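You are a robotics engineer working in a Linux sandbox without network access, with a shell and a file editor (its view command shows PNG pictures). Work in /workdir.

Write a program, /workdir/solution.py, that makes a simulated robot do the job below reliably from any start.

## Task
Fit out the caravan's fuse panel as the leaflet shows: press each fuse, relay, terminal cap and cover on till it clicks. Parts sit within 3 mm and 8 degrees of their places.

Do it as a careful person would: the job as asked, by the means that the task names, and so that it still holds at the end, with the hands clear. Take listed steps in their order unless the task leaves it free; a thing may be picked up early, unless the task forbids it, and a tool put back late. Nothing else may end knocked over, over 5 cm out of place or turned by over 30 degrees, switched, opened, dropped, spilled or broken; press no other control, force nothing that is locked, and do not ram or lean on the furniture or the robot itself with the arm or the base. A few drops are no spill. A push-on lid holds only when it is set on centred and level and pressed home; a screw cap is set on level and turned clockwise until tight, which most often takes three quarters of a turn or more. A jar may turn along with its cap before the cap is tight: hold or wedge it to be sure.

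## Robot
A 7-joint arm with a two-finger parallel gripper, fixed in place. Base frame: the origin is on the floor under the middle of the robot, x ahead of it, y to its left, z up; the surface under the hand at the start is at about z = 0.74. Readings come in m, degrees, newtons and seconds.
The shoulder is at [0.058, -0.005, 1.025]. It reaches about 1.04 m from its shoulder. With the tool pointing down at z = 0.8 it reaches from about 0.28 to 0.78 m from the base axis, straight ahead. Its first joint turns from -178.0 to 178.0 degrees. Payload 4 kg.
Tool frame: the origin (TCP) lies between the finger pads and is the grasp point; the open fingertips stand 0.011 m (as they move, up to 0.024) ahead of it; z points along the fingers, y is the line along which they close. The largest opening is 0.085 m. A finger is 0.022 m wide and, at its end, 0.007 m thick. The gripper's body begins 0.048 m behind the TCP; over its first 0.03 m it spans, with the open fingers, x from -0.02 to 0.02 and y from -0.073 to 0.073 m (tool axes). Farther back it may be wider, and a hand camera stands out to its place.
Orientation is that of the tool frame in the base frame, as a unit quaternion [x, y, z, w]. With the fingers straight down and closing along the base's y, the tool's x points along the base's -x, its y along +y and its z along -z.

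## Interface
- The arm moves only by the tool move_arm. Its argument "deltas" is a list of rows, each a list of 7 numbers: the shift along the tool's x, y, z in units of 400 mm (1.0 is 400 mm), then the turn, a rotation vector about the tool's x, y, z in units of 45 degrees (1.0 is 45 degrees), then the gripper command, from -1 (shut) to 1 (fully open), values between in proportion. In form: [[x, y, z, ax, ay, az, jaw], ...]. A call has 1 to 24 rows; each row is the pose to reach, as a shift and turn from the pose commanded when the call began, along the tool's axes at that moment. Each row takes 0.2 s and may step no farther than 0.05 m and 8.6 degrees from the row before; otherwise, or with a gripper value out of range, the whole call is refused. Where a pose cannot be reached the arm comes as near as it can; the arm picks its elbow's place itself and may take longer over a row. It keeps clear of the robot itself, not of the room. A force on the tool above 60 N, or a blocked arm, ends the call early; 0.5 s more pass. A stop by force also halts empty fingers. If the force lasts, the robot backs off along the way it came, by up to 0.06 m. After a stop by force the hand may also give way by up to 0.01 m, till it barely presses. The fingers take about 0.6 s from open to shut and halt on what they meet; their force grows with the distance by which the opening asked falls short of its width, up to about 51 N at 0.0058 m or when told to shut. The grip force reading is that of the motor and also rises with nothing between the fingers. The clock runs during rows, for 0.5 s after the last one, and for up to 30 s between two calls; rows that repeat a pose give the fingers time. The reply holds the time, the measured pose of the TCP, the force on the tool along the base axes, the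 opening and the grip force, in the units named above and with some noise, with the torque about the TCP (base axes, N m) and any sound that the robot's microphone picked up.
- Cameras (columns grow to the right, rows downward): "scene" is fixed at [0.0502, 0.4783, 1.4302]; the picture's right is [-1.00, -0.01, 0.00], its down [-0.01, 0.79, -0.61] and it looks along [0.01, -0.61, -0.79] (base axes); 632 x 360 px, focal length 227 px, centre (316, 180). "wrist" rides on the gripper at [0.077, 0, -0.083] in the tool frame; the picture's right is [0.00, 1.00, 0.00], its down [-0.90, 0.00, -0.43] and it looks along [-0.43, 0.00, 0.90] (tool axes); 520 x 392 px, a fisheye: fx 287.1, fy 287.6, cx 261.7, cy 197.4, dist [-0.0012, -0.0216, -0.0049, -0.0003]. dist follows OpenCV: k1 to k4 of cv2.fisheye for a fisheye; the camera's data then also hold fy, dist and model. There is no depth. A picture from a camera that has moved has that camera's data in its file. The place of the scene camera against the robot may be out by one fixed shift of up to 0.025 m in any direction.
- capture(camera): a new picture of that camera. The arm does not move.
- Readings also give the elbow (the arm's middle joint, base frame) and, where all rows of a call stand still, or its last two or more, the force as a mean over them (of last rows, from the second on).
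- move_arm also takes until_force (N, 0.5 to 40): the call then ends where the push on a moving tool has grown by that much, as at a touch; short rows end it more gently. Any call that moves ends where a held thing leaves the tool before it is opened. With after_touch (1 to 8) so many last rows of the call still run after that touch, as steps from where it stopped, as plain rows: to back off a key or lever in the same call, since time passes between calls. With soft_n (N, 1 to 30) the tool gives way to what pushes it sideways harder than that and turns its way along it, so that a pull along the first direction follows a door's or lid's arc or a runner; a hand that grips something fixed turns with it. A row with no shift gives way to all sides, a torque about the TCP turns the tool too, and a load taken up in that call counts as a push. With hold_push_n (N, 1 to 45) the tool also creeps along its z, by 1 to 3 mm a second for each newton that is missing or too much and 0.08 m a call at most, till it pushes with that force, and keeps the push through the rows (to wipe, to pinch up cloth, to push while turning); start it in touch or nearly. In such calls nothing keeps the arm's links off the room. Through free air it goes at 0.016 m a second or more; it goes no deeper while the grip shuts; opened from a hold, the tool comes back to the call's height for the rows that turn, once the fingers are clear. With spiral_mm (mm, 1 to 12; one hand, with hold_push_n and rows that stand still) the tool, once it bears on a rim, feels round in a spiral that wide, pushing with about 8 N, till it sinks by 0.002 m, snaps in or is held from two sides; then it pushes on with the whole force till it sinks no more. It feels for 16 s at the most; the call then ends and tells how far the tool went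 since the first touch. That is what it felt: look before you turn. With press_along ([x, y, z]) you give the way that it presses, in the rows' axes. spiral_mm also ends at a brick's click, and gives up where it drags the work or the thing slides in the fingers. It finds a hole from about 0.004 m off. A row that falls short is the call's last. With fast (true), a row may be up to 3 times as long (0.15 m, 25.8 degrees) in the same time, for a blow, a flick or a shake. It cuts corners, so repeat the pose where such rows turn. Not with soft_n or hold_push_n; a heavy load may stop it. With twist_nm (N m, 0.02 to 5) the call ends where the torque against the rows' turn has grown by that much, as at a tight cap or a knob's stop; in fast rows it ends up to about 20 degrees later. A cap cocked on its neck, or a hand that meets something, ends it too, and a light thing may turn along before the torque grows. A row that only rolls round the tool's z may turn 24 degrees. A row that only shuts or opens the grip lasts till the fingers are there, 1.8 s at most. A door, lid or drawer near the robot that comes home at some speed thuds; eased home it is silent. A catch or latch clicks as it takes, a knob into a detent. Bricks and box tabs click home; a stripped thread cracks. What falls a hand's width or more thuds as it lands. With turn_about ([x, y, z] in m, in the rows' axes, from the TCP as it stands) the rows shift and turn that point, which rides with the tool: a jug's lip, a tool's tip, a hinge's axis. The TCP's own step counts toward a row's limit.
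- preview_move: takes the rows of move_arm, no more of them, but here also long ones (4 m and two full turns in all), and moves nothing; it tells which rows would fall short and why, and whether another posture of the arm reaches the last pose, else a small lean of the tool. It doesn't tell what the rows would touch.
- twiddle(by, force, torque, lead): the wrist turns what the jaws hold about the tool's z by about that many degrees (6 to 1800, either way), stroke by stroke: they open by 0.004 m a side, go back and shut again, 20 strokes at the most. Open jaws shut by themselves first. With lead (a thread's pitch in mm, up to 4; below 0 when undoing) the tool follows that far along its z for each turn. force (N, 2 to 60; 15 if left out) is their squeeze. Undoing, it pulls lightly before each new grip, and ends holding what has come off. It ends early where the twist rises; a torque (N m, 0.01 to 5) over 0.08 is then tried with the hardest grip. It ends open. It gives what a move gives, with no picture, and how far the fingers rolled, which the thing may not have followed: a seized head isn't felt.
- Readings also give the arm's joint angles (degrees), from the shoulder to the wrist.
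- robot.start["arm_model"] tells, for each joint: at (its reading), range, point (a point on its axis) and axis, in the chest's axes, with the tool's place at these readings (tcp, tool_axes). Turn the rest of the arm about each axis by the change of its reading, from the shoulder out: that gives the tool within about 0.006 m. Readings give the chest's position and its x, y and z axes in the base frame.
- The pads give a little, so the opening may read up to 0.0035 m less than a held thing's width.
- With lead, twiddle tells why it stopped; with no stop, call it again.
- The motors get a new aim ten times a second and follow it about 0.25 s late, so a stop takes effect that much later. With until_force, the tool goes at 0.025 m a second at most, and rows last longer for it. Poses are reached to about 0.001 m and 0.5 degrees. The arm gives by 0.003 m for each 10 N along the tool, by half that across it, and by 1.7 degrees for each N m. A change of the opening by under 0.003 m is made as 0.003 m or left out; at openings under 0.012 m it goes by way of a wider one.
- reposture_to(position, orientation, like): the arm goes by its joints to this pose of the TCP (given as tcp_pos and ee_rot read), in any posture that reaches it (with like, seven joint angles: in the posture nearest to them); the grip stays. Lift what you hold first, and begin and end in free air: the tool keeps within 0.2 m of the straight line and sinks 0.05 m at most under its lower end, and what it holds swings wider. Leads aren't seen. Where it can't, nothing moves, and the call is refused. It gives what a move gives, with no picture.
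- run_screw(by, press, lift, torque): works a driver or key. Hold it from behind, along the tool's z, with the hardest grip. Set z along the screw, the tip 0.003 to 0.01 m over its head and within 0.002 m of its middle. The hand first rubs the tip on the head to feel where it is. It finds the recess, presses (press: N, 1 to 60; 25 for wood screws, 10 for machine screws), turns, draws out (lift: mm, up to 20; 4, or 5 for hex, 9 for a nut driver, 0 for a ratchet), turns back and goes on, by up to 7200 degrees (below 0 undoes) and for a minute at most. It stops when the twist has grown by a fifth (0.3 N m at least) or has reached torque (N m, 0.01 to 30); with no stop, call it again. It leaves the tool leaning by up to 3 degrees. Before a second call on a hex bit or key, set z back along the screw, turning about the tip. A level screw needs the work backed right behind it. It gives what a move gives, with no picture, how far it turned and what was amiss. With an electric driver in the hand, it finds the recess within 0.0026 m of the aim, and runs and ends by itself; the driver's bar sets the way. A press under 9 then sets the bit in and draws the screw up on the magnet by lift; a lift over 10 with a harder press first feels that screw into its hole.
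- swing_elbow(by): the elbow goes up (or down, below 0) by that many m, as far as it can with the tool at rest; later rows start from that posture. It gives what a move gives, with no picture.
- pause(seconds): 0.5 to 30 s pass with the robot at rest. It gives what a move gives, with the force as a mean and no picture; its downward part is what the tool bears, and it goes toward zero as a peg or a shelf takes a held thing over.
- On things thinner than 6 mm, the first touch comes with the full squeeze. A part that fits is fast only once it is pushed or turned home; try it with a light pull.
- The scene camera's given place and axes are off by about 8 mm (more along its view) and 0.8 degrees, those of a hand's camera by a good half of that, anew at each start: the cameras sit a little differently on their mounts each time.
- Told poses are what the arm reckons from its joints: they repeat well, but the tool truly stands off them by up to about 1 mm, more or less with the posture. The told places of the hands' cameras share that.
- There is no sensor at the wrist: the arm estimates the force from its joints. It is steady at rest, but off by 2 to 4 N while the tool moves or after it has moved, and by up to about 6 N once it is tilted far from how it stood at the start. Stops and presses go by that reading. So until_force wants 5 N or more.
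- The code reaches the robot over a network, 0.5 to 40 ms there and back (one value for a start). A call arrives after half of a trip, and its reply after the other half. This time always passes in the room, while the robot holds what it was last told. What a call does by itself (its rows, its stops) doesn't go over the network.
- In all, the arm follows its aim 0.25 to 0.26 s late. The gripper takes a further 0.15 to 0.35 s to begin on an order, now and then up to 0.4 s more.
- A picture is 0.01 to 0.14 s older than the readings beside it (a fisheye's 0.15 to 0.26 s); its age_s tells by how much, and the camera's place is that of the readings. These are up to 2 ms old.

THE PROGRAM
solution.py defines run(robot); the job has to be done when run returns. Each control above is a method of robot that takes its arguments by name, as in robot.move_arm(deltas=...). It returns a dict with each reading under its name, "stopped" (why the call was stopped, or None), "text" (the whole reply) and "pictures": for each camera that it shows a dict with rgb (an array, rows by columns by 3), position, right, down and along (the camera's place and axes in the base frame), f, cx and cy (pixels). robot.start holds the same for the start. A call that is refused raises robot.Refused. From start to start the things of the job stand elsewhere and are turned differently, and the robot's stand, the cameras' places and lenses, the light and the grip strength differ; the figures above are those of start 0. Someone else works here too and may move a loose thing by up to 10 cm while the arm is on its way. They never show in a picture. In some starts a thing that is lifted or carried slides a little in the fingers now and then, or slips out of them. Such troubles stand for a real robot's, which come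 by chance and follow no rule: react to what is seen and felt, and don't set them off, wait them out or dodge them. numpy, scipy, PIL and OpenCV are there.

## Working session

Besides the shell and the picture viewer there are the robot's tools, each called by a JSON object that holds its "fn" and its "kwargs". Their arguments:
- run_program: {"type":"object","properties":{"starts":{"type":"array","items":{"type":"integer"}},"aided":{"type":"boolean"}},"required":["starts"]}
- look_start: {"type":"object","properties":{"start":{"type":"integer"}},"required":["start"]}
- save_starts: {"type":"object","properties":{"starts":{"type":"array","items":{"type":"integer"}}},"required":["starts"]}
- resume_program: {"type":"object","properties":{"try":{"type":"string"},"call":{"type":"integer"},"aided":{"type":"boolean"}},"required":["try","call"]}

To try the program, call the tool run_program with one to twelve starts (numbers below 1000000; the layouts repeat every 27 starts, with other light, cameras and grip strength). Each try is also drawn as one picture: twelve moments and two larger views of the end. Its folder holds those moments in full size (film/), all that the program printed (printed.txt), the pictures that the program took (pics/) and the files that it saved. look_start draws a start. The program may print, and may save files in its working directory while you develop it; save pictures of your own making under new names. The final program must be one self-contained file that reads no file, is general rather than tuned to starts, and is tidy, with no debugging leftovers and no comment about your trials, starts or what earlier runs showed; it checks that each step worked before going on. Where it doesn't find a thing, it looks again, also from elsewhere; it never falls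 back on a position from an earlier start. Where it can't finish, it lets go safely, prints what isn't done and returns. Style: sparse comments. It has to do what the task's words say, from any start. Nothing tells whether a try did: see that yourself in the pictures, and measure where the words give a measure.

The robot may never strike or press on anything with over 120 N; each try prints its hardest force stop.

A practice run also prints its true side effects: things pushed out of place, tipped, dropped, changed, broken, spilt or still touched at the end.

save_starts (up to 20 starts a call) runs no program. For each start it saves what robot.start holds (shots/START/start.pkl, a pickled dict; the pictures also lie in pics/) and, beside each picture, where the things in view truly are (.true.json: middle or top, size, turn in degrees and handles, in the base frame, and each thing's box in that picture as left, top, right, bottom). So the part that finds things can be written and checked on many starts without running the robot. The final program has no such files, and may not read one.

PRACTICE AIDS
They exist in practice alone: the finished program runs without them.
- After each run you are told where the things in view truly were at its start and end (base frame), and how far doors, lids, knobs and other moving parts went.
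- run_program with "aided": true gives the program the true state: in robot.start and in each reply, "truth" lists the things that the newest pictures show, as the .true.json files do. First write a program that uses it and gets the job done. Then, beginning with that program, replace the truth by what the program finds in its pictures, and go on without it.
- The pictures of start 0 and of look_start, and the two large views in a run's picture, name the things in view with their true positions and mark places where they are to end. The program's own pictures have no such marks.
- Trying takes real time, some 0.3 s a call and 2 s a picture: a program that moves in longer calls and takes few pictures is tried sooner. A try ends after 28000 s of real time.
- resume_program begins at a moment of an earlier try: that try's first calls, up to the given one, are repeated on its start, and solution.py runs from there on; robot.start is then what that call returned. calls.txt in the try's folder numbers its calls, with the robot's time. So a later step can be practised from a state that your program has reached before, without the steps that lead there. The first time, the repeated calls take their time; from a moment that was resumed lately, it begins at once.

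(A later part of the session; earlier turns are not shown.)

```bash
cd /workdir && cat src/60_planning.py src/40_shapes.py
```

```text
TALL = 0.05
LEANS = (0, 12, -12, 24, -25, 36, 48, 57, 65)
# How far above a part's origin the fingers stay as it goes in. A fuse is too low to be seated in the grip.
FINGER_ROOM = {FUSE: -2.2 * MM, RELAY: 2.5 * MM, CAP: 7 * MM, COVER: 9 * MM}


def boxes_distance(boxes, points):
    d = np.abs(points[:, None] - boxes.mean(1)) - (boxes[:, 1] - boxes[:, 0]) / 2
    return (np.linalg.norm(np.maximum(d, 0), axis=-1) + np.minimum(d.max(-1), 0)).min(1)


class Hand:
    """The room that the hand takes, with the fingers anywhere between two openings, and with its load."""

    def __init__(self, opening, closing_to=None, load=None):
        fingers = finger_boxes(opening)
        if closing_to is not None:
            fingers = [extent(np.r_[a, b]) for a, b in zip(fingers, finger_boxes(closing_to))]
        self.boxes = np.array(fingers + HAND_BOXES + ([] if load is None else [extent(load)]))
        self.trunk = self.boxes[self.boxes[:, 1, 2] < -0.015]
        self.corners, self.trunk_corners = (np.concatenate([corners(b) for b in some]) for some in (self.boxes, self.trunk))
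        self.reach = extent(self.corners) + [[-0.025], [0.025]]

    def lowest(self, T):
        return apply(T, self.corners)[:, 2].min()


class Room:
    """What the hand must keep clear of, as points on the things' surfaces."""

    def __init__(self, scene, but=None, floor=0.0):
        self.table = scene.table
        things = [thing for thing in scene.things if thing is not but]
        clouds = [apply(scene.panel, PANEL_SKIN)] + [apply(thing.pose, thing.shape.skin) for thing in things]
        margins = np.repeat([0] + [0.007 * (thing.shape is LEAFLET) for thing in things], [len(cloud) for cloud in clouds])
        points = np.concatenate(clouds)
        above = points[:, 2] > max(floor, self.table) + 1.5 * MM
        self.points, self.margins = points[above], margins[above]

    def clearance(self, hand, T):
        local = apply(inverse(T), self.points)
        near = np.all((local > hand.reach[0]) & (local < hand.reach[1]), axis=1)
        over_table = apply(T, hand.trunk_corners)[:, 2].min() - self.table
        distances = boxes_distance(hand.boxes, local[near]) - self.margins[near]
        return distances.min(initial=min(3 * over_table - 5 * MM, 0.025))

    def distance(self, shape, pose):
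        return box_distance(shape.bounds, apply(inverse(pose), self.points)).min()


class Grasp:
    """A way to take a part: the tool's pose, and the part's pose in the tool once the fingers have squared it."""

    def __init__(self, shape, pose, axis, tool, feel, margin=5 * MM):
        self.shape, self.pose, self.axis, self.tool, self.feel = shape, pose, axis, tool, feel
        self.width = np.ptp(shape.bounds[:, axis])
        self.least_width = 3 * MM if shape.name == 'lump' else self.width - 2.5 * MM
        self.opening = self.width + 2 * margin
        self.close_at(tool)

    def close_at(self, tool):
        held, middle = inverse(tool) @ self.pose, self.shape.bounds.mean(0)
        across = held[:3, self.axis] * np.sign(held[1, self.axis])
        R = turn(*np.degrees(np.cross(across, [0, 1, 0]))) @ held[:3, :3]
        self.held = frame(apply(held, middle) * [1, 0, 1] - R @ middle, R)
        self.load = apply(self.held, self.shape.points)

    def turn_over(self):
        """Takes the held part to be the other way up."""
        self.held = self.held @ frame(2 * self.shape.middle, turn(x=180))


def hand_turns(part, up, for_seat):
    """Tool axes that close across a part and could then hold it with its axis `up` upward."""
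    for spin, axis in itertools.product(part.shape.spins, range(part.shape.round, 3)):
        pose = part.pose @ spin
        if np.ptp(part.shape.bounds[:, axis]) > 0.06 or abs(up[axis]) > 0.1:
            continue
        for across in (pose[:3, axis], -pose[:3, axis])[:1 if part.shape.round and axis == 1 else 2]:
            slope = round(np.degrees(np.arcsin(np.clip(across[2], -1, 1))))
            for rise, lean in itertools.product({slope} if for_seat else {slope, 0, 10, -10, 20, -20}, LEANS):
                if abs(rise) > 35 or abs(rise - slope) > 21:
                    continue
                R = turn(z=heading(across) + 90) @ turn(x=-rise) @ turn(y=-lean) @ DOWNWARD
                upward = R.T @ pose[:3, :3] @ up
                lean_after = np.degrees(np.arctan2(upward[0], -upward[2]))
                if -29 < lean_after < (29 if for_seat else 65.5):
                    cost = abs(rise - slope) / 8 + abs(rise) / 20 + (abs(lean) + abs(lean_after)) / 50 + 2.5 * (axis == 2)
                    yield R, pose, axis, cost


def grasp_options(part, up, for_seat, arm=None):
    """Grasps that would hold the part, whatever stands around: each as a cost and the arguments of a Grasp."""
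    shape, options = part.shape, []
    along, heights = np.arange(-18, 19, 1 if for_seat else 3), np.arange(0, 22 if shape.lid else 13, 3)
    along, heights = (a.ravel() * MM for a in np.meshgrid(along, heights))
    floor = FINGER_ROOM[shape] if for_seat else (shape.points @ up).min() - 3.5 * MM
    waist = part.height / 2 - 0.016 if part.height > TALL else 0
    for R, pose, axis, cost in hand_turns(part, up, for_seat):
        low, high = shape.bounds[:, axis]
        tip, reach = fingertip(high - low), (high - low) / 2 + 0.009
        ends = np.array([[x, y, tip] for x in (-PAD_HALF_WIDTH, PAD_HALF_WIDTH) for y in (-reach, reach)]) @ R.T
        middle = apply(pose, shape.bounds.mean(0))
        if arm and arm.ease(frame(middle - (tip + 0.004) * R[:, 2] - 0.015 * bearing(heading(middle)), R)) < -8:
            continue
        places = middle - tip * R[:, 2] + along[:, None] * unit(np.cross(UP, R[:, 1]))
        places[:, 2] = part.bottom + waist + heights - ends[:, 2].min()
        places += R[:, 1] * [1, 1, 0] * ((middle - places) @ R[:, 1])[:, None]
        hold, offside = 1.0, 0.0
        for end in (low, high):
            face = (apply(pose, shape.skin[np.abs(shape.skin[:, axis] - end) < 0.6 * shape.pitch]) - places[:, None]) @ R
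            inside = (np.abs(face[..., 0]) < PAD_HALF_WIDTH) & (face[..., 2] < tip) & (face[..., 2] > tip - 0.036)
            hold = np.minimum(hold, inside.sum(1) / min(face.shape[1], 280 * MM ** 2 / shape.pitch ** 2))
            offside += np.abs(face[..., 0].mean(1)) / 2
        level_after = ((places[:, None] + ends - pose[:3, 3]) @ pose[:3, :3] @ up).min(1)
        good = (hold > (0.3 if for_seat else 0.45)) & (level_after >= floor)
        costs = cost + 6 * (1 - hold) + offside / (8 * MM) + np.abs(heights - 3 * MM) / (30 * MM)
        options += [(costs[i], (shape, pose, axis, frame(places[i], R), waist + heights[i] == 0)) for i in np.nonzero(good)[0]]
    return sorted(options, key=lambda option: option[0])


class Planner:
    def __init__(self, arm, scene):
        self.arm, self.scene = arm, scene
        self.failed = []

    def repeats(self, tool):
        """How often much the same grasp has failed."""
        return sum(np.linalg.norm(T[:3, 3] - tool[:3, 3]) < 0.012 and np.sum(T[:3, :3] * tool[:3, :3]) > 2.9
                   for T in self.failed)

    def grasps(self, part, up, but, for_seat=False):
        """The grasps that the arm can make on a part where it lies, the best first."""
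        room, options, hands = Room(self.scene, but, part.bottom), grasp_options(part, up, for_seat, self.arm), {}
        queue = sorted((cost + extra, k, margin, False) for k, (cost, _) in enumerate(options)
                       for margin, extra in ((5 * MM, 0), (2.5 * MM, 1.2)))
        while queue:
            cost, k, margin, checked = heapq.heappop(queue)
            grasp = Grasp(*options[k][1], margin)
            if checked:
                grasp.cost = cost  # DBG
                yield grasp
                continue
            ease = min(self.arm.ease(grasp.tool), self.arm.ease(shifted(grasp.tool, 0.05 * UP)))
            repeats = self.repeats(grasp.tool)
            if ease < 0 or repeats > 1 or (for_seat and not self.handy(grasp.tool)):
                continue
            if grasp.opening not in hands:
                hands[grasp.opening] = Hand(grasp.opening, grasp.width)
            hand = hands[grasp.opening]
            clearance = room.clearance(hand, grasp.tool)
            if clearance > 0.8 * MM and boxes_distance(hand.trunk, apply(grasp.held, part.shape.skin)).min() > 3 * MM:
                cost += 0.7 * max(6 - clearance / MM, 0) + max(15 - ease, 0) / 10 + 2 * repeats
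                heapq.heappush(queue, (cost + abs(self.arm.roll(grasp.tool) + 60) / 200, k, margin, True))

    def handy(self, tool):
        """Whether a part taken so can be turned upright without a wide swing of the arm."""
        distance = np.linalg.norm((tool[:3, 3] - self.arm.shoulder)[:2])
        return angle_between(tool[:3, 2], -UP) < 40 or (68 < abs(self.arm.roll(tool)) < 130 and 0.27 < distance < 0.58)

    def seated_tool(self, grasp, seat):
        """The tool's pose with the held part on its seat, or None if the hand has no room there."""
        room, hand, found = Room(self.scene), Hand(grasp.width + 8 * MM), []
        for spin in seat.shape.spins:
            tool = self.scene.panel @ frame(seat.place) @ spin @ inverse(grasp.held)
            ease = self.arm.ease(tool)
            clearance = room.clearance(hand, shifted(tool, 6 * MM * UP)) if ease > 0 else 0
            if clearance > 1.5 * MM:
                twist = wrap(swing_and_twist(tool[:3, :3])[1] - heading(self.scene.panel[:3, 0]))
                found.append((max(3 - clearance / MM, 0) + max(10 - ease, 0) / 10 + abs(twist) / 180, tool))
        return min(found, key=lambda each: each[0])[1] if found else None

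    def direct_grasp(self, part, seat):
        """A grasp with which the part goes straight to its seat, or None."""
        if not part.lies_square(self.scene.table) or part.height > TALL:
            return None
        for grasp in itertools.islice(self.grasps(part, UP, part, True), 8):
            if self.seated_tool(grasp, seat) is not None:
                return grasp

    def placings(self, model, tool, hand, seat, but):
        """Shifts and turns that bring a model part to a free place, where the hand has room in the given pose."""
        room, base = Room(self.scene, but), self.arm.shoulder * [1, 1, 0]
        goal = apply(self.scene.panel, seat.place)
        spots = [(base + r * bearing(azimuth), azimuth) for r in np.arange(0.31, 0.55, 0.025)
                 for azimuth in heading(goal - base) + np.arange(-70, 71, 5)]
        places = [(np.linalg.norm((spot - goal)[:2]) + 0.01 * k, spot, azimuth + roll) for spot, azimuth in spots
                  for k, roll in enumerate((-90, -103, -78, -116, 0)) if self.scene.inside(spot) > 0.08]
        places += [(cost + 0.1, spot, twist + 180) for cost, spot, twist in places]
        for _, spot, twist in sorted(places, key=lambda place: place[0]):
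            placing = frame(spot, turn(z=twist - swing_and_twist(tool[:3, :3])[1]))
            if (room.distance(model.shape, placing @ model.pose) > 0.03 and self.handy(placing @ tool)
                    and self.arm.ease(placing @ tool) > 8 and room.clearance(hand, placing @ tool) > 9 * MM
                    and all(np.linalg.norm((T - placing @ tool)[:2, 3]) > 0.04 for T in self.failed)):
                yield placing

    def next_grasp(self, model, seat):
        """The grasp that is to follow on a stage: one for the seat, or else one that turns the part the usual way up."""
        for _, arguments in grasp_options(model, UP, True)[:40] if model.height < TALL else ():
            if self.seated_tool(Grasp(*arguments), seat) is not None:
                return Grasp(*arguments)
        turning = [Grasp(*arguments) for _, arguments in grasp_options(model, model.shape.ups[0], False)[:40]]
        return min(turning, key=lambda grasp: grasp.tool[2, 2], default=None)

    def staging(self, grasps, shape, up, seat, but=None, ready=True):
        """The first of the grasps that can set the part down with its axis `up` upward, with the part's and the
        tool's pose there. If `ready`, the part can then be taken in the way that its seat needs."""
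        model = Thing(shape, seat.paint, shape.resting(up, 0, self.scene.table * UP))
        room = Room(self.scene, but)
        if ready:
            second = self.next_grasp(model, seat)
            if second is None:
                return None
            placings = self.placings(model, second.tool, Hand(second.opening, second.width), seat, but)
        for grasp in grasps:
            hand, tool = Hand(grasp.opening, grasp.width), model.pose @ inverse(grasp.held)
            short = self.scene.table - hand.lowest(tool)
            if short > 4 * MM:
                continue
            tool = shifted(tool, max(short, 0) * UP)
            placings, again = itertools.tee(placings if ready else self.placings(model, tool, hand, seat, but))
            for placing in itertools.islice(again, 100):
                if self.arm.ease(placing @ tool) > 5 and room.clearance(hand, placing @ tool) > 6 * MM:
                    return grasp, placing @ model.pose, placing @ tool
        return None

    def plan(self, part, seat):
        """A grasp, with the part's and the tool's pose on a stage if it has to be taken anew; None if there is none."""
        grasp = self.direct_grasp(part, seat)
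        if grasp:
            return grasp, None, None
        ways = [(part, up, ready) for up in part.shape.ups for ready in (True, False)] + [(part.as_lump(), UP, False)]
        for model, up, ready in ways:
            found = self.staging(itertools.islice(self.grasps(model, up, part), 12), model.shape, up, seat, part, ready)
            if found:
                return found
        return None

    def dragging(self, part):
        """The pose of the shut fingers on a part's top, and a shift that takes it into the open; None if there is none."""
        if part.height > TALL or (part.shape.blades and part.pose[2, 2] > 0.9):
            return None
        room, hand, shifts = Room(self.scene, part, part.bottom), Hand(0), []
        angles = heading(self.scene.panel[:3, 0]) + np.arange(0, 360, 22.5)
        for angle, steps in itertools.product(angles, (2, 4, 7, 10, 14)):
            way = np.arange(steps + 1)[:, None] * 0.01 * bearing(angle)
            gaps = [room.distance(part.shape, shifted(part.pose, shift)) for shift in way]
            if min(gaps) > -2 * MM and self.scene.inside(part.middle + way[-1]) > 0.1:
                shifts.append((0.5 * MM * steps - min(gaps[-1], 0.03), way))
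        top = [*part.middle[:2], part.bottom + part.height + fingertip(0)]
        for _, way in sorted(shifts, key=lambda each: each[0])[:12]:
            for offset, twist in itertools.product((0, 6 * MM, -6 * MM), angles[::2]):
                tool = frame(top + offset * bearing(twist + 90), hand_axes(twist))
                if all(self.arm.ease(T) > 10 and room.clearance(hand, T) > MM for T in (shifted(tool, shift) for shift in way)):
                    return tool, way[-1]
        return None

    def viewpoints(self, spot, least_height):
        """Two poses from which the camera looks down on a spot."""
        room, hand, azimuth = Room(self.scene), Hand(FULL_OPENING), heading(spot - self.arm.shoulder)
        for height, roll, lean in itertools.product(least_height + np.arange(5) * 0.03, (0, -80, 80), (20, 10, 0, -12, 32, 45)):
            R = hand_axes(azimuth + roll, lean, azimuth)
            eye = spot - height * unit(R @ CAMERA_AXIS - 2 * UP)
            poses = [frame(eye + side * bearing(azimuth + 90) - R @ CAMERA_PLACE, R) for side in (-0.035, 0.035)]
            if all(self.arm.ease(T) > 3 and room.clearance(hand, T) > 0.015 and hand.lowest(T) > self.scene.table + 0.035
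                   for T in poses):
                return sorted(poses, key=lambda T: np.linalg.norm(T[:3, 3] - self.arm.pose[:3, 3]))
        raise Trouble('a place cannot be looked at from close by')

    def route(self, target, opening, load=None):
        """A way to a pose over whatever stands between: the raised start, the points passed, the raised target.
        A load is carried low and round the panel."""
        start, room, hand = self.arm.aim, Room(self.scene), Hand(opening, self.arm.opening, load)
        ring = apply(self.scene.panel, rectangle(0, 0, 380, 250, 0))
        inward = [T[:3, 3] - 0.08 * bearing(heading(T[:3, 3] - self.arm.shoulder)) for T in (start, target)]
        detours = ([[]] + [[point] for point in (*ring, *inward)]
                   + [[ring[k], ring[(k + way) % 4]] for k in range(4) for way in (1, -1)])
        options = []
        for via in detours:
            line = np.array([start[:3, 3], *via, target[:3, 3]]) * [1, 1, 0]
            middles = np.linspace(line[:-1], line[1:], 40)
            over = box_distance(PANEL_BODY, apply(inverse(self.scene.panel), middles) * [1, 1, 0]) < 0.025
            length = np.linalg.norm(np.diff(line, axis=0), axis=1) @ (1 + 3 * (load is not None) * over.mean(0))
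            options += [(length + 2 * lift, via, lift) for lift in (0.03, 0.045, 0.062, 0.08, 0.11, 0.16, 0.22)]
        for margin, least_ease in ((0.011, -3), (0.004, min(-15, self.arm.ease(start) - 1))):
            for _, via, lift in sorted(options, key=lambda option: option[0]):
                rises = [max(self.scene.table + lift - hand.lowest(T), 0) for T in (start, target)]
                levels = np.linspace(start[2, 3] + rises[0], target[2, 3] + rises[1], len(via) + 2)[1:-1]
                via = [[*point[:2], z] for point, z in zip(via, levels)]
                A, B = self.arm.above(start, rises[0]), self.arm.above(target, rises[1])
                if all(self.arm.ease(T) > least_ease and room.clearance(hand, T) > margin
                       and hand.lowest(T) > self.scene.table + margin for T in [A] + self.arm.between(A, B, 0.02, via)):
                    return A, via, B
        raise Trouble('there is no free way')
class Solid:
    """Convex pieces of one paint, kept as edges with the two faces that meet there."""

    def __init__(self, pieces):
        self.clouds, points, ends, planes = [], [], [], []
        for piece in pieces:
            hull, first = ConvexHull(piece), len(points)
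            for face, (triangle, neighbours) in enumerate(zip(hull.simplices, hull.neighbors)):
                for k, other in enumerate(neighbours):
                    normal, other_normal = hull.equations[[face, other], :3]
                    if other > face and normal @ other_normal < 0.9999:
                        a, b = piece[np.delete(triangle, k)]
                        a, b = (a, b) if np.cross(normal, other_normal) @ (b - a) < 0 else (b, a)
                        n = int(np.ceil(np.linalg.norm(b - a) / 0.036))
                        ends += [(len(points) + i, len(points) + i + 1) for i in range(n)]
                        planes += [hull.equations[[face, other]]] * n
                        points += list(np.linspace(a, b, n + 1))
            self.clouds.append(np.unique(np.round(points[first:], 7), axis=0))
        self.points, index = np.unique(np.round(points, 7), axis=0, return_inverse=True)
        self.ends, self.planes = index.ravel()[ends], np.array(planes)

    def outline(self, view, poses):
        """The silhouettes' edges in pixels, for many poses at once: whose they are, their starts and their steps."""
        eyes = np.einsum('hji,hj->hi', poses[:, :3, :3], view.eye - poses[:, :3, 3])
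        facing = np.tensordot(eyes, self.planes[..., :3], (1, 2)) + self.planes[..., 3] > 0
        owner, edge = np.nonzero(facing[..., 0] != facing[..., 1])
        pixels = view.project(self.points @ poses[:, :3, :3].transpose(0, 2, 1) + poses[:, None, :3, 3])
        forward = facing[owner, edge, 0].astype(int)
        start = pixels[owner, self.ends[edge, 1 - forward]]
        return owner, start, pixels[owner, self.ends[edge, forward]] - start

    def area(self, view, pose):
        _, start, step = self.outline(view, pose[None])
        return np.sum(start[:, 0] * step[:, 1] - start[:, 1] * step[:, 0]) / 2


class Shape:
    """A kind of thing. A part's origin is where it meets its seat, z is up when fitted, and it is gripped along y."""

    def __init__(self, name, body, blades=(), ups=((0, 0, 1),), lid=(), inside=(), spin=180):
        self.name = name
        self.body, self.blades, self.lid, self.inside = (Solid(some) if some else None for some in (body, blades, lid, inside))
        self.clouds = self.body.clouds + (self.blades.clouds if blades else [])
        self.points = np.concatenate(self.clouds)
        self.core, self.bounds = extent(self.body.points), extent(self.points)
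        self.middle = self.core.mean(0)
        self.radius = np.linalg.norm(self.points - self.middle, axis=1).max()
        self.ups, self.round = unit(ups), spin < 180
        self.spins = [frame(R=turn(z=angle)) for angle in range(0, 360, spin)]  # the turns that leave it as it is
        self.pitch = 12 * MM if self.radius > 0.2 else min(self.radius / 7, 4 * MM)
        self.skin = np.concatenate([hull_skin(cloud, self.pitch) for cloud in self.clouds])

    def resting(self, up, yaw, spot):
        """The pose in which the thing rests on a level spot with its axis `up` upward."""
        R = turn(z=yaw) @ Rotation.align_vectors([UP], [up])[0].as_matrix()
        place = spot - R @ self.middle
        return frame([*place[:2], spot[2] - (self.points @ up).min()], R)

    def showing(self, poses):
        """The solids that show the paint for sure, with weights. Of a clear hood these are the faces that look up."""
        if not self.lid:
            return [(self.body, np.ones(len(poses)))]
        _, side, top = unit(poses[:, 2, :3]).T
        return [(self.lid, np.maximum(top, 0) ** 2), (self.inside, np.minimum(top, 0) ** 2), (self.body, side ** 2)]


def block(x, y, z):
    return corners(box(x, y, z))


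FUSE = Shape('fuse', [np.r_[block(span(0, 5), span(0, 18.4), (0, 12)), block(span(0, 6), span(0, 19.1), (10, 12))]],
             [block(span(0, 0.7), span(y, 5.2), (-6.5, 0)) for y in (-4.65, 4.65)],
             ups=[(1, 0, 0.05), (0, 1, 0), (0, 0, -1)])
RELAY = Shape('relay', [block(span(0, 16), span(0, 23), (0, 25))],
              [block(span(x, 0.8), span(y, 6.3), (-10, 0)) for x in (-4, 4) for y in (-5, 5)],
              ups=[(1, 0, 0), (0, 1, 0), (0, 0, -1), (0, 0, 1)])
CAP = Shape('terminal cap', [np.r_[circle(0, 0, 9.6, 0, 12), circle(0, 0, 9.6, 18, 12), circle(0, 0, 7.8, 21, 12)]],
            ups=[(0, 0, 1), (1, 0, 0), (0, 0, -1)], spin=20)
COVER = Shape('fuse cover', [block(span(0, 136), span(0, 31), (0, 25))], ups=[(0, 0, 1), (1, 0, 0), (0, 1, 0), (0, 0, -1)],
              lid=[block(span(0, 136), span(0, 31), (23, 25))],
              inside=[block(span(0, 132), span(0, 27), (23, 23.2))]
              + [block(span(0, 132), span(y, 2), (0, 0.2)) for y in (-14.5, 14.5)]
              + [block(span(x, 2), span(0, 31), (0, 0.2)) for x in (-67, 67)])
FUSE_HOLDER = Shape('fuse holder', [block(span(0, 160), span(0, 40), (0, 12))])
RELAY_HOLDER = Shape('relay holder', [block(span(0, 132), span(0, 40), (0, 8))])
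LEAFLET = Shape('leaflet', [np.r_[block(span(0, 420), (-96, 96), (0, 2)), block(span(0, 420), (44, 50), (263, 265))]])

NODES, WEIGHTS = np.polynomial.legendre.leggauss(5)


class Evidence:
    """What one picture says for and against a paint near some place, summed quickly over any silhouette."""

    def __init__(self, view, paint, unknown, around):
        self.view = view
        pixels = view.project(around)
        self.low = np.clip(pixels.min(0) - 12, 0, np.array(unknown.shape[::-1]) - 24).astype(int)
        high = np.maximum(pixels.max(0) + 12, self.low + 24).astype(int)
        window = np.s_[self.low[1]:high[1], self.low[0]:high[0]]
        own, table = view.paints[paint][window], view.paints['table'][window]
        valid = view.clear[window] * ~unknown[window]
        votes = (own - table - 0.3 * np.maximum(1 - own - table, 0)) * valid
        self.flows = {'votes': self.flow(votes), 'area': self.flow(valid)}
        if paint == 'clear':
            hints = votes * np.where(votes > 0, 0.8, 0.1)  # an upright clear wall may show or not
            self.flows.update(hints=self.flow(hints), rest=self.flow(votes - hints))

    @staticmethod
    def flow(values):
        """A field whose outflow from any region is the sum of the values inside it."""
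        size = [cv2.getOptimalDFTSize(n + 16) for n in values.shape]
        spectrum = np.fft.rfft2(values, size)
        ky, kx = 2j * np.pi * np.fft.fftfreq(size[0])[:, None], 2j * np.pi * np.fft.rfftfreq(size[1])
        potential = spectrum / (kx * kx + ky * ky + 1e-12)
        across = np.fft.irfft2(potential * kx, size) + spectrum[0, 0].real / np.prod(size) * np.arange(size[1])
        return np.dstack([across, np.fft.irfft2(potential * ky, size)]).astype(np.float32)

    def total(self, solid, poses, which='votes'):
        owner, start, step = solid.outline(self.view, poses)
        size = np.array(self.flows[which].shape[1::-1]) - 9
        start, end = np.clip(start - self.low, 0, size), np.clip(start + step - self.low, 0, size)
        step = end - start
        flow = np.tensordot(WEIGHTS / 2, sample(self.flows[which], start + step * (NODES[:, None, None] + 1) / 2), 1)
        return np.bincount(owner, flow[:, 0] * step[:, 1] - flow[:, 1] * step[:, 0], len(poses))


def climb(score, starts, pivot, spread, rounds, tries, axes=np.eye(3)):
    """Random search that improves many poses at once. `spread` is in mm and degrees along the given axes."""
    random = np.random.default_rng(0)
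    means, shapes = np.zeros((len(starts), 6)), np.tile(np.eye(6), (len(starts), 1, 1))
    pivots = starts[:, :3, :3] @ pivot + starts[:, :3, 3]

    def moved(steps):
        steps = steps * spread
        R = Rotation.from_rotvec(steps[..., 3:].reshape(-1, 3) @ axes.T, degrees=True).as_matrix()
        poses = np.repeat(starts[:, None], steps.shape[1], 1)
        poses[..., :3, :3] = R.reshape(*steps.shape[:2], 3, 3) @ poses[..., :3, :3]
        poses[..., :3, 3] = pivots[:, None] + steps[..., :3] @ axes.T * MM - poses[..., :3, :3] @ pivot
        return poses.reshape(-1, 4, 4)

    for _ in range(rounds):
        noise = random.normal(size=(len(starts), tries // 2, 6))
        steps = means[:, None] + np.concatenate([noise, -noise], 1) @ np.linalg.cholesky(shapes).transpose(0, 2, 1)
        order = np.argsort(-score(moved(steps)).reshape(len(starts), -1), axis=1)[:, :tries // 5]
        best = np.take_along_axis(steps, order[..., None], 1) - means[:, None]
        means += best.mean(1)
        shapes = 0.3 * shapes + 0.7 * best.transpose(0, 2, 1) @ best / best.shape[1] + 1e-6 * np.eye(6)
    poses = moved(means[:, None])
    return poses, score(poses)
```

```bash
cd /workdir && cat src/50_scene.py
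```

```text
SHAPES_BY_PAINT = {'white': (FUSE_HOLDER, RELAY_HOLDER), 'clear': (COVER,), 'red': (FUSE, CAP), 'orange': (FUSE,),
                   'yellow': (FUSE,), 'green': (FUSE,), 'blue': (FUSE,), 'purple': (RELAY,), 'black': (RELAY, CAP)}


class Seat:
    """Where a part belongs. `mouth` is how high above it the part first meets its socket."""

    def __init__(self, shape, paint, x, y, z, mouth, name):
        self.shape, self.paint, self.mouth, self.name = shape, paint, mouth * MM, name
        self.place = np.array([x, y, z]) * MM


ROWS = list(zip(ROW_YS, ('back', 'front')))
SEATS = ([Seat(FUSE, paint, x, y, BLOCK_TOP, 6.5, f'{paint} fuse in place {k + 1} of the {row} row')
          for (y, row), paints in zip(ROWS, ROW_COLOURS) for k, (x, paint) in enumerate(zip(FUSE_XS, paints))]
         + [Seat(RELAY, paint, RELAY_X, y, SOCKET_TOP, 10, f'{paint} relay in socket {k + 1}')
            for k, (y, paint) in enumerate(zip(RELAY_YS, RELAY_COLOURS))]
         + [Seat(CAP, paint, POST_X, y, PANEL_TOP, POST_TOP - PANEL_TOP, f'{paint} terminal cap')
            for y, paint in zip(ROW_YS, CAP_COLOURS)]
         + [Seat(COVER, 'clear', FUSE_XS[2], y, PANEL_TOP, BLOCK_TOP - PANEL_TOP, f'cover of the {row} row')
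            for y, row in ROWS])


class Thing:
    def __init__(self, shape, paint, pose, score=0.0, quality=1.0, detail=0.0):
        self.shape, self.paint, self.pose = shape, paint, pose
        self.score, self.quality, self.detail = score, quality, detail
        self.fitted = False

    def __str__(self):
        return f'{self.paint} {self.shape.name}'

    def told(self): return f'{self} at {apply(self.pose, self.shape.bounds.mean(0)).round(4)} yaw {heading(-self.pose[:3, 2] if self.shape.blades else self.pose[:3, 0]):.1f} up {self.pose[2, :3].round(2)} q {self.quality:.2f} n {self.detail:.0f}'  # DBG
    @property
    def middle(self):
        return apply(self.pose, self.shape.middle)

    @property
    def bottom(self):
        return apply(self.pose, self.shape.points)[:, 2].min()

    @property
    def height(self):
        return np.ptp(apply(self.pose, self.shape.points)[:, 2])

    @property
    def breadth(self):
        return min(cv2.minAreaRect((apply(self.pose, self.shape.points)[:, :2] / MM).astype(np.float32))[1]) * MM

    def lies_square(self, table):
        level = max(np.max(self.shape.ups @ (self.pose @ spin)[2, :3]) for spin in self.shape.spins)
        return level > 0.995 and abs(self.bottom - table) < 1.5 * MM

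    def clouds(self, solid=None):
        return [apply(self.pose, cloud) for cloud in (solid or self.shape).clouds]

    def as_lump(self):
        """A round stand-in, which may be gripped from any side."""
        points = apply(self.pose, self.shape.points)
        (x, y), radius = cv2.minEnclosingCircle((points[:, :2] / MM).astype(np.float32))
        disc = np.r_[circle(0, 0, radius, 0, 12), circle(0, 0, radius, self.height / MM, 12)]
        return Thing(Shape('lump', [disc], spin=10), self.paint, frame([x * MM, y * MM, self.bottom]))


class Scene:
    """What is known of the table: the panel, the leaflet, the holders and the parts."""

    def __init__(self, panel, views):
        self.panel, self.table = panel, panel[2, 3]
        self.things, self.hunches = [], []
        self.cover_astray = False
        points = grid(panel[:3, 3], 0.2, 0.005).reshape(-1, 3)
        points = points[box_distance(PANEL_BODY, apply(inverse(panel), points)) > 0.04]
        self.gains = TABLE_RGB / self.colour(views, points, 1.2)
        self.white = self.gains * self.colour(views, apply(panel, BARE_PANEL))
        for view in views:
            self.paint(view)
        self.edge = self.find_table_edge(views)
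        self.find_leaflet(views)

    @staticmethod
    def colour(views, points, least_warmth=0.0):
        colours = np.concatenate([sample(view.rgb, view.project(points[view.shows(points)])) for view in views])
        return np.median(colours[colours[:, 0] > least_warmth * colours[:, 2]], axis=0)

    def paint(self, view):
        view.paints = paint_maps(view.rgb * self.gains)
        body, blocks = (view.covered([apply(self.panel, box_skin(b, 0.03)) for b in boxes], 0)
                        for boxes in ([PANEL_BODY], PANEL_BLOCKS))
        brown = view.paints['table'] * cv2.erode(body.astype(np.uint8), np.ones((5, 5)))
        view.paints['table'] -= brown
        for paint in ('orange', 'yellow'):  # in shade these look like the table
            view.paints[paint] += 0.45 * brown
        if self.cover_astray:
            view.paints['clear'][body] = haze_map(view.rgb * self.gains, self.white, blocks)[body]

    def find_table_edge(self, views):
        points = grid(self.panel[:3, 3], 0.9, 0.01)
        shown = [view.shows(points) for view in views]
        wood = sum(seen * sample(view.paints['table'], view.project(points)) for view, seen in zip(views, shown))
        wood = cv2.morphologyEx((wood > 0.6 * sum(shown) + 0.1).astype(np.uint8), cv2.MORPH_OPEN, np.ones((5, 5)))
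        labels = cv2.connectedComponents(wood)[1]
        return cv2.convexHull(points[labels == np.bincount(labels[wood > 0]).argmax()][:, :2].astype(np.float32))

    def inside(self, point):
        """How far a place lies inside the table's edge."""
        return cv2.pointPolygonTest(self.edge, (float(point[0]), float(point[1])), True)

    def over_panel(self, point, margin=0.0):
        return box_distance(PANEL_BODY, apply(inverse(self.panel), [*point[:2], self.table + MM])) < margin

    def find_leaflet(self, views):
        starts = np.array([self.panel @ frame([x, y, 0], turn(z=yaw))
                           for x in (-0.25, 0, 0.25) for y in (0.28, 0.4) for yaw in (-15, 15)])
        room = apply(self.panel, box_skin(box((-500, 500), (150, 550), (0, 270)), 0.05))
        views = sorted(views, key=lambda view: -view.shows(room).sum())[:4]
        evidence = [Evidence(view, 'white', self.unknown(view, 'white'), room) for view in views]

        def score(poses):
            return sum(each.total(LEAFLET.body, poses) for each in evidence)

        poses, scores = climb(score, starts, LEAFLET.middle, np.array([50, 30, 0, 0, 0, 8]), 4, 20)
        poses, scores = climb(score, poses[[scores.argmax()]], LEAFLET.middle, np.array([15, 15, 0, 0, 0, 3]), 10, 40)
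        if scores[0] > 0:
            self.things.append(Thing(LEAFLET, 'white', poses[0]))

    def unknown(self, view, paint, but=None, on_panel=False):
        """The pixels that say nothing about a thing of this paint, since something known may account for them."""
        haze = paint == 'clear' and self.cover_astray
        if haze:
            boxes = PANEL_POSTS + PANEL_TABS
        elif paint in ('white', 'clear', 'metal') or not on_panel:
            boxes = PANEL_BOXES
        else:
            boxes = PANEL_POSTS + (walls(PANEL_BODY) + PANEL_TABS + PANEL_BLOCKS) * (paint == 'black')
        clouds = [box_skin(b, 0.03) for b in boxes] + [shape for shape, colour in PANEL_PRINT if colour == paint or haze]
        clouds = [apply(self.panel, cloud) for cloud in clouds]
        for thing in self.things:
            if thing is not but:
                grey = {thing.paint, paint} <= {'white', 'clear', 'metal', 'black'}
                if paint == 'black' and thing.shape in SHAPES_BY_PAINT['white']:
                    clouds += [apply(thing.pose, box_skin(b, 0.03)) for b in walls(thing.shape.core)]
                elif thing.paint == paint or thing.shape is LEAFLET or grey or haze:
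                    clouds += thing.clouds()
                elif paint == 'metal' and thing.shape.blades:
                    clouds += thing.clouds(thing.shape.blades)
        return view.covered(clouds, 2)

    def supports(self, view, pixel, height):
        """The spots on the table, the panel, a holder or a cover on which a thing seen at this pixel could lie."""
        tops = [(self.panel, b) for b in [PANEL_BODY] + PANEL_BLOCKS]
        tops += [(thing.pose, thing.shape.core) for thing in self.things
                 if thing.shape in (FUSE_HOLDER, RELAY_HOLDER, COVER) and thing.pose[2, 2] > 0.99]
        spots = []
        for pose, b in [(None, np.zeros((2, 3)))] + tops:
            spot = view.on_level(pixel, self.table + b[1, 2] + height) - height * UP
            if pose is None:
                if self.inside(spot) > 0.02 and not self.over_panel(spot):
                    spots.append(spot)
            elif box_distance(b, apply(inverse(pose), spot)) < 0.002:
                spots.append(spot)
        return spots

    def witnesses(self, views, shape, place):
        """The few pictures that show a place best."""
        probes = place + 0.5 * shape.radius * np.array([bearing(a) for a in range(0, 360, 45)] + [np.zeros(3)])
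        worth = [view.shows(probes).mean() * max(unit(view.eye - place)[2] - 0.4, 0) / np.sum((view.eye - place) ** 2)
                 for view in views]
        return [views[i] for i in np.argsort(worth)[::-1][:3] if worth[i] > 0.1 * max(worth)]

    def judge(self, shape, paint, views, place, but=None):
        """Two functions of poses: the pictures' score for a thing there, and the Thing that one pose amounts to."""
        around = place + block(*[span(0, (3.2 if shape.lid else 2.2) * shape.radius / MM + 12)] * 2, (-15, 25))
        body = [Evidence(view, paint, self.unknown(view, paint, but, self.over_panel(place)), around) for view in views]
        blades = [Evidence(view, 'metal', self.unknown(view, 'metal', but), around) for view in views if shape.blades]

        def shown(poses, which):
            return sum(weight * each.total(solid, poses, which) for solid, weight in shape.showing(poses) for each in body)

        def score(poses):
            away = np.linalg.norm((poses[:, :3, :3] @ shape.middle + poses[:, :3, 3] - place)[:, :2], axis=1)
            tether = 100 * np.maximum(away - 1.2 * shape.radius - 5 * MM, 0) / MM
            if shape.lid:
                return shown(poses, 'rest') + sum(each.total(shape.body, poses, 'hints') for each in body) - tether
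            return shown(poses, 'votes') + 0.7 * sum(each.total(shape.blades, poses) for each in blades) - tether

        def verdict(pose):
            both = np.array([pose, pose @ frame(-0.4 * shape.middle, 1.4 * np.eye(3))])
            rim_votes, rim = (np.diff(sum(each.total(shape.body, both, which) for each in body))[0] for which in ('votes', 'area'))
            votes, area = (shown(pose[None], which)[0] for which in ('votes', 'area'))
            whole = min(shape.body.area(view, pose) for view in views)
            judged = area > (0.35 if votes > 0 else 0.1) * whole
            quality = votes / area - 2 * max(rim_votes, 0) / max(rim, 1) if judged else np.nan
            return Thing(shape, paint, pose, score(pose[None])[0], quality, area)

        return score, verdict

    def fit(self, shape, paint, views, spot, but=None):
        """The pose of a thing that lies near a spot, from the pictures that show it."""
        views = self.witnesses(views, shape, spot)
        if not views:
            return None
        score, verdict = self.judge(shape, paint, views, spot, but)
        starts = np.array([shape.resting(up, yaw, spot) for up in shape.ups
                           for yaw in range(0, 180 if up[2] ** 2 == 1 else 360, 30)])
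        if shape is COVER and self.cover_astray and self.over_panel(spot, 0.05):
            return verdict(self.rest_on_panel(score, starts))
        reach = 0.2 * shape.radius / MM + 1
        rough, scores = climb(score, starts, shape.middle, np.array([reach, reach, 0, 0, 0, 10]), 4, 20)
        rough = np.concatenate([rough[np.argsort(1e9 * (rough[:, 2, :3] @ up < 0.9) - scores)[:2 if k else 3]]
                                for k, up in enumerate(shape.ups)])
        poses, scores = climb(score, rough, shape.middle, np.array([reach / 3, reach / 3, 0, 0, 0, 4]), 9, 40)
        bonus = (0.01 if shape.lid else 0.05) * (poses[:, 2, :3] @ shape.ups[0] > 0.9)
        thing = verdict(poses[np.argmax(scores + bonus * np.abs(scores))])
        if len(views) > 1 and thing.quality < 0.85 and paint != 'white':
            tilt = min(12, 0.25 / shape.radius)
            poses, scores = climb(score, rough, shape.middle, np.array([2, 2, 3, tilt, tilt, tilt]), 14, 60)
            leaning = verdict(poses[scores.argmax()])
            if (leaning.score > thing.score + 0.08 * thing.detail and -0.005 < leaning.bottom - spot[2] < 0.016
                    and Room(self, but, spot[2]).distance(shape, leaning.pose) < 6 * MM):
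                return leaning
        return thing

    def rest_on_panel(self, score, starts):
        """The best pose for a cover that lies on the panel or leans on it, let down on what is known to stand there."""
        def cells(points):
            return np.clip((points - self.panel[:3, 3])[..., :2] / 0.005 + 80, 0, 160).round().astype(int).T

        points = np.concatenate([apply(self.panel, PANEL_SKIN)] + [apply(thing.pose, thing.shape.skin)
                                                                   for thing in self.things if thing.shape is not LEAFLET])
        ground = np.full((161, 161), self.table)
        np.maximum.at(ground, tuple(cells(points)), points[:, 2])
        shell = COVER.skin[box_distance(box(span(0, 130), span(0, 26), (-1, 20)), COVER.skin) > 0][::2]
        shell = 0.9 * shell + 0.1 * COVER.middle

        def rested(poses):
            skin = shell @ poses[:, :3, :3].transpose(0, 2, 1) + poses[:, None, :3, 3]
            poses[:, 2, 3] += (ground[tuple(cells(skin))].T - skin[..., 2]).max(1) + 1.3 * MM
            return poses

        def likelihood(poses):
            heights = rested(poses)[:, 2, :3] @ COVER.middle + poses[:, 2, 3] - self.table
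            return score(poses) * np.exp(-heights / 0.25)

        poses, scores = climb(likelihood, starts, COVER.middle, np.array([20, 20, 0, 10, 10, 10]), 6, 30)
        poses, scores = climb(likelihood, poses[np.argsort(-scores)[:6]], COVER.middle, np.array([6, 6, 0, 8, 8, 4]), 16, 60)
        return poses[scores.argmax()]

    def refit(self, thing, views):
        """The thing as new pictures show it near its known place; its quality is NaN where they can't show it."""
        score, verdict = self.judge(thing.shape, thing.paint, views, np.array([*thing.middle[:2], thing.bottom]), thing)
        spread = np.array([1.5, 1.5, 0, 0, 0, min(4, 0.07 / thing.shape.radius)])
        seen = verdict(climb(score, thing.pose[None], thing.shape.middle, spread, 9, 40)[0][0])
        if np.isnan(seen.quality):
            seen.pose = thing.pose
        return seen

    def loose(self, shape=None, paint=None):
        return [thing for thing in self.things if thing.paint != 'white' and not thing.fitted
                and shape in (None, thing.shape) and paint in (None, thing.paint)]

    def covers_on_panel(self):
        return sorted((cover for cover in self.loose(COVER) if self.over_panel(cover.middle, 0.02)), key=lambda cover: cover.quality)

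    def wanted(self, shape, paint):
        """How many parts of a kind are still to be fitted."""
        fitted = [thing for thing in self.things if thing.fitted]
        return np.subtract(*(sum((each.shape, each.paint) == (shape, paint) for each in some) for some in (SEATS, fitted)))

    def lacks(self, seat):
        return len(self.loose(seat.shape, seat.paint)) < self.wanted(seat.shape, seat.paint)

    def nearest(self, seat, spot, within=np.inf):
        """The loose part for a seat that lies nearest to a spot, or None."""
        parts = self.loose(seat.shape, seat.paint)
        distances = [np.linalg.norm((part.middle - spot)[:2]) for part in parts]
        return parts[np.argmin(distances)] if min(distances, default=within) < within else None

    def hunches_for(self, seat):
        """The poor matches for a seat in the last pictures, one for each place, the best first."""
        kept = []
        for hunch in sorted(self.hunches, key=lambda hunch: -hunch.quality):
            if ((hunch.shape, hunch.paint) == (seat.shape, seat.paint)
                    and all(np.linalg.norm((hunch.middle - other.middle)[:2]) > 0.03 for other in kept)):
                kept.append(hunch)
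        return kept

    def update(self, views, spot, radius):
        """Takes the things around a spot anew from the pictures."""
        for thing in list(self.things):
            if np.linalg.norm((thing.middle - spot)[:2]) < radius and not thing.fitted and thing.shape is not LEAFLET:
                if thing.paint == 'white':
                    gone = self.refit(thing, views).quality < 0.3
                elif thing.paint == 'clear':
                    gone = not np.isnan(self.refit(thing, views).quality)  # on end or on the panel it doesn't show
                else:
                    gone = any(view.shows(thing.middle) for view in views)
                if gone:
                    self.things.remove(thing)
        self.detect(views, spot, radius + 0.025)
        for cover in self.covers_on_panel():
            if len(self.loose(COVER)) > self.wanted(COVER, cover.paint):
                self.things.remove(cover)

    def add(self, new):
        self.things = [thing for thing in self.things if thing.fitted or thing.paint != new.paint
                       or np.linalg.norm(thing.middle - new.middle) > 0.5 * new.shape.radius] + [new]

    def blobs(self, views, paint, least):
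        """Patches of a paint that nothing known accounts for, the largest first: each as a picture, pixel and place."""
        found = []
        for view in views:
            mask = (view.paints[paint] * view.clear > 0.5) & ~self.unknown(view, paint, on_panel=True)
            mask = cv2.morphologyEx(mask.astype(np.uint8), cv2.MORPH_OPEN, np.ones((3, 3)))
            n, labels, stats, middles = cv2.connectedComponentsWithStats(mask)
            for k in range(1, n):
                place = view.on_level(middles[k], self.table + 0.01)
                distance = np.linalg.norm(place - view.eye)
                if least < stats[k, 4] * (distance / view.focal[0]) ** 2 < 60 * least and distance < 0.7:
                    pixels = np.argwhere(labels == k)[:, ::-1]
                    found.append((stats[k, 4], view, pixels[np.linalg.norm(pixels - middles[k], axis=1).argmin()], place))
        return [blob[1:] for blob in sorted(found, key=lambda blob: -blob[0])]

    def detect(self, views, around=np.zeros(3), radius=np.inf):
        """Adds the things that the pictures show and that aren't known yet. Poor matches are kept as hunches."""
        self.hunches = []
        for paint, shapes in SHAPES_BY_PAINT.items():
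            shapes, tried = [shape for shape in shapes if paint == 'white' or self.wanted(shape, paint)], []
            for _ in range(2 if shapes else 0):  # things of one paint that touch come apart in the second round
                least = 0.25 * min(np.prod(np.sort(np.ptp(shape.core, axis=0))[::2]) for shape in shapes)
                for view, pixel, place in self.blobs(views, paint, least):
                    if (np.linalg.norm((place - around)[:2]) > radius or sum(np.linalg.norm(place - old) < 0.01 for old in tried) > 1
                            or self.unknown(view, paint, on_panel=True)[pixel[1], pixel[0]]):
                        continue
                    tried.append(place)
                    spots = self.supports(view, pixel, 0.5 * np.ptp(shapes[0].core, axis=0).min())
                    found = [self.fit(shape, paint, views, spot) for shape in shapes for spot in spots]
                    found = [thing for thing in found if thing and thing.quality > -1 and thing.detail > 80]
                    good = [thing for thing in found if thing.quality > 0.45]
                    if good:
                        self.add(max(good, key=lambda thing: thing.score))
                        log('   seen', self.things[-1].told())  # DBG
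                    else:
                        self.hunches += found
                        if paint != 'white': log('    rejected', paint, [(t.middle.round(3).tolist(), round(t.quality, 2)) for t in found])  # DBG
```

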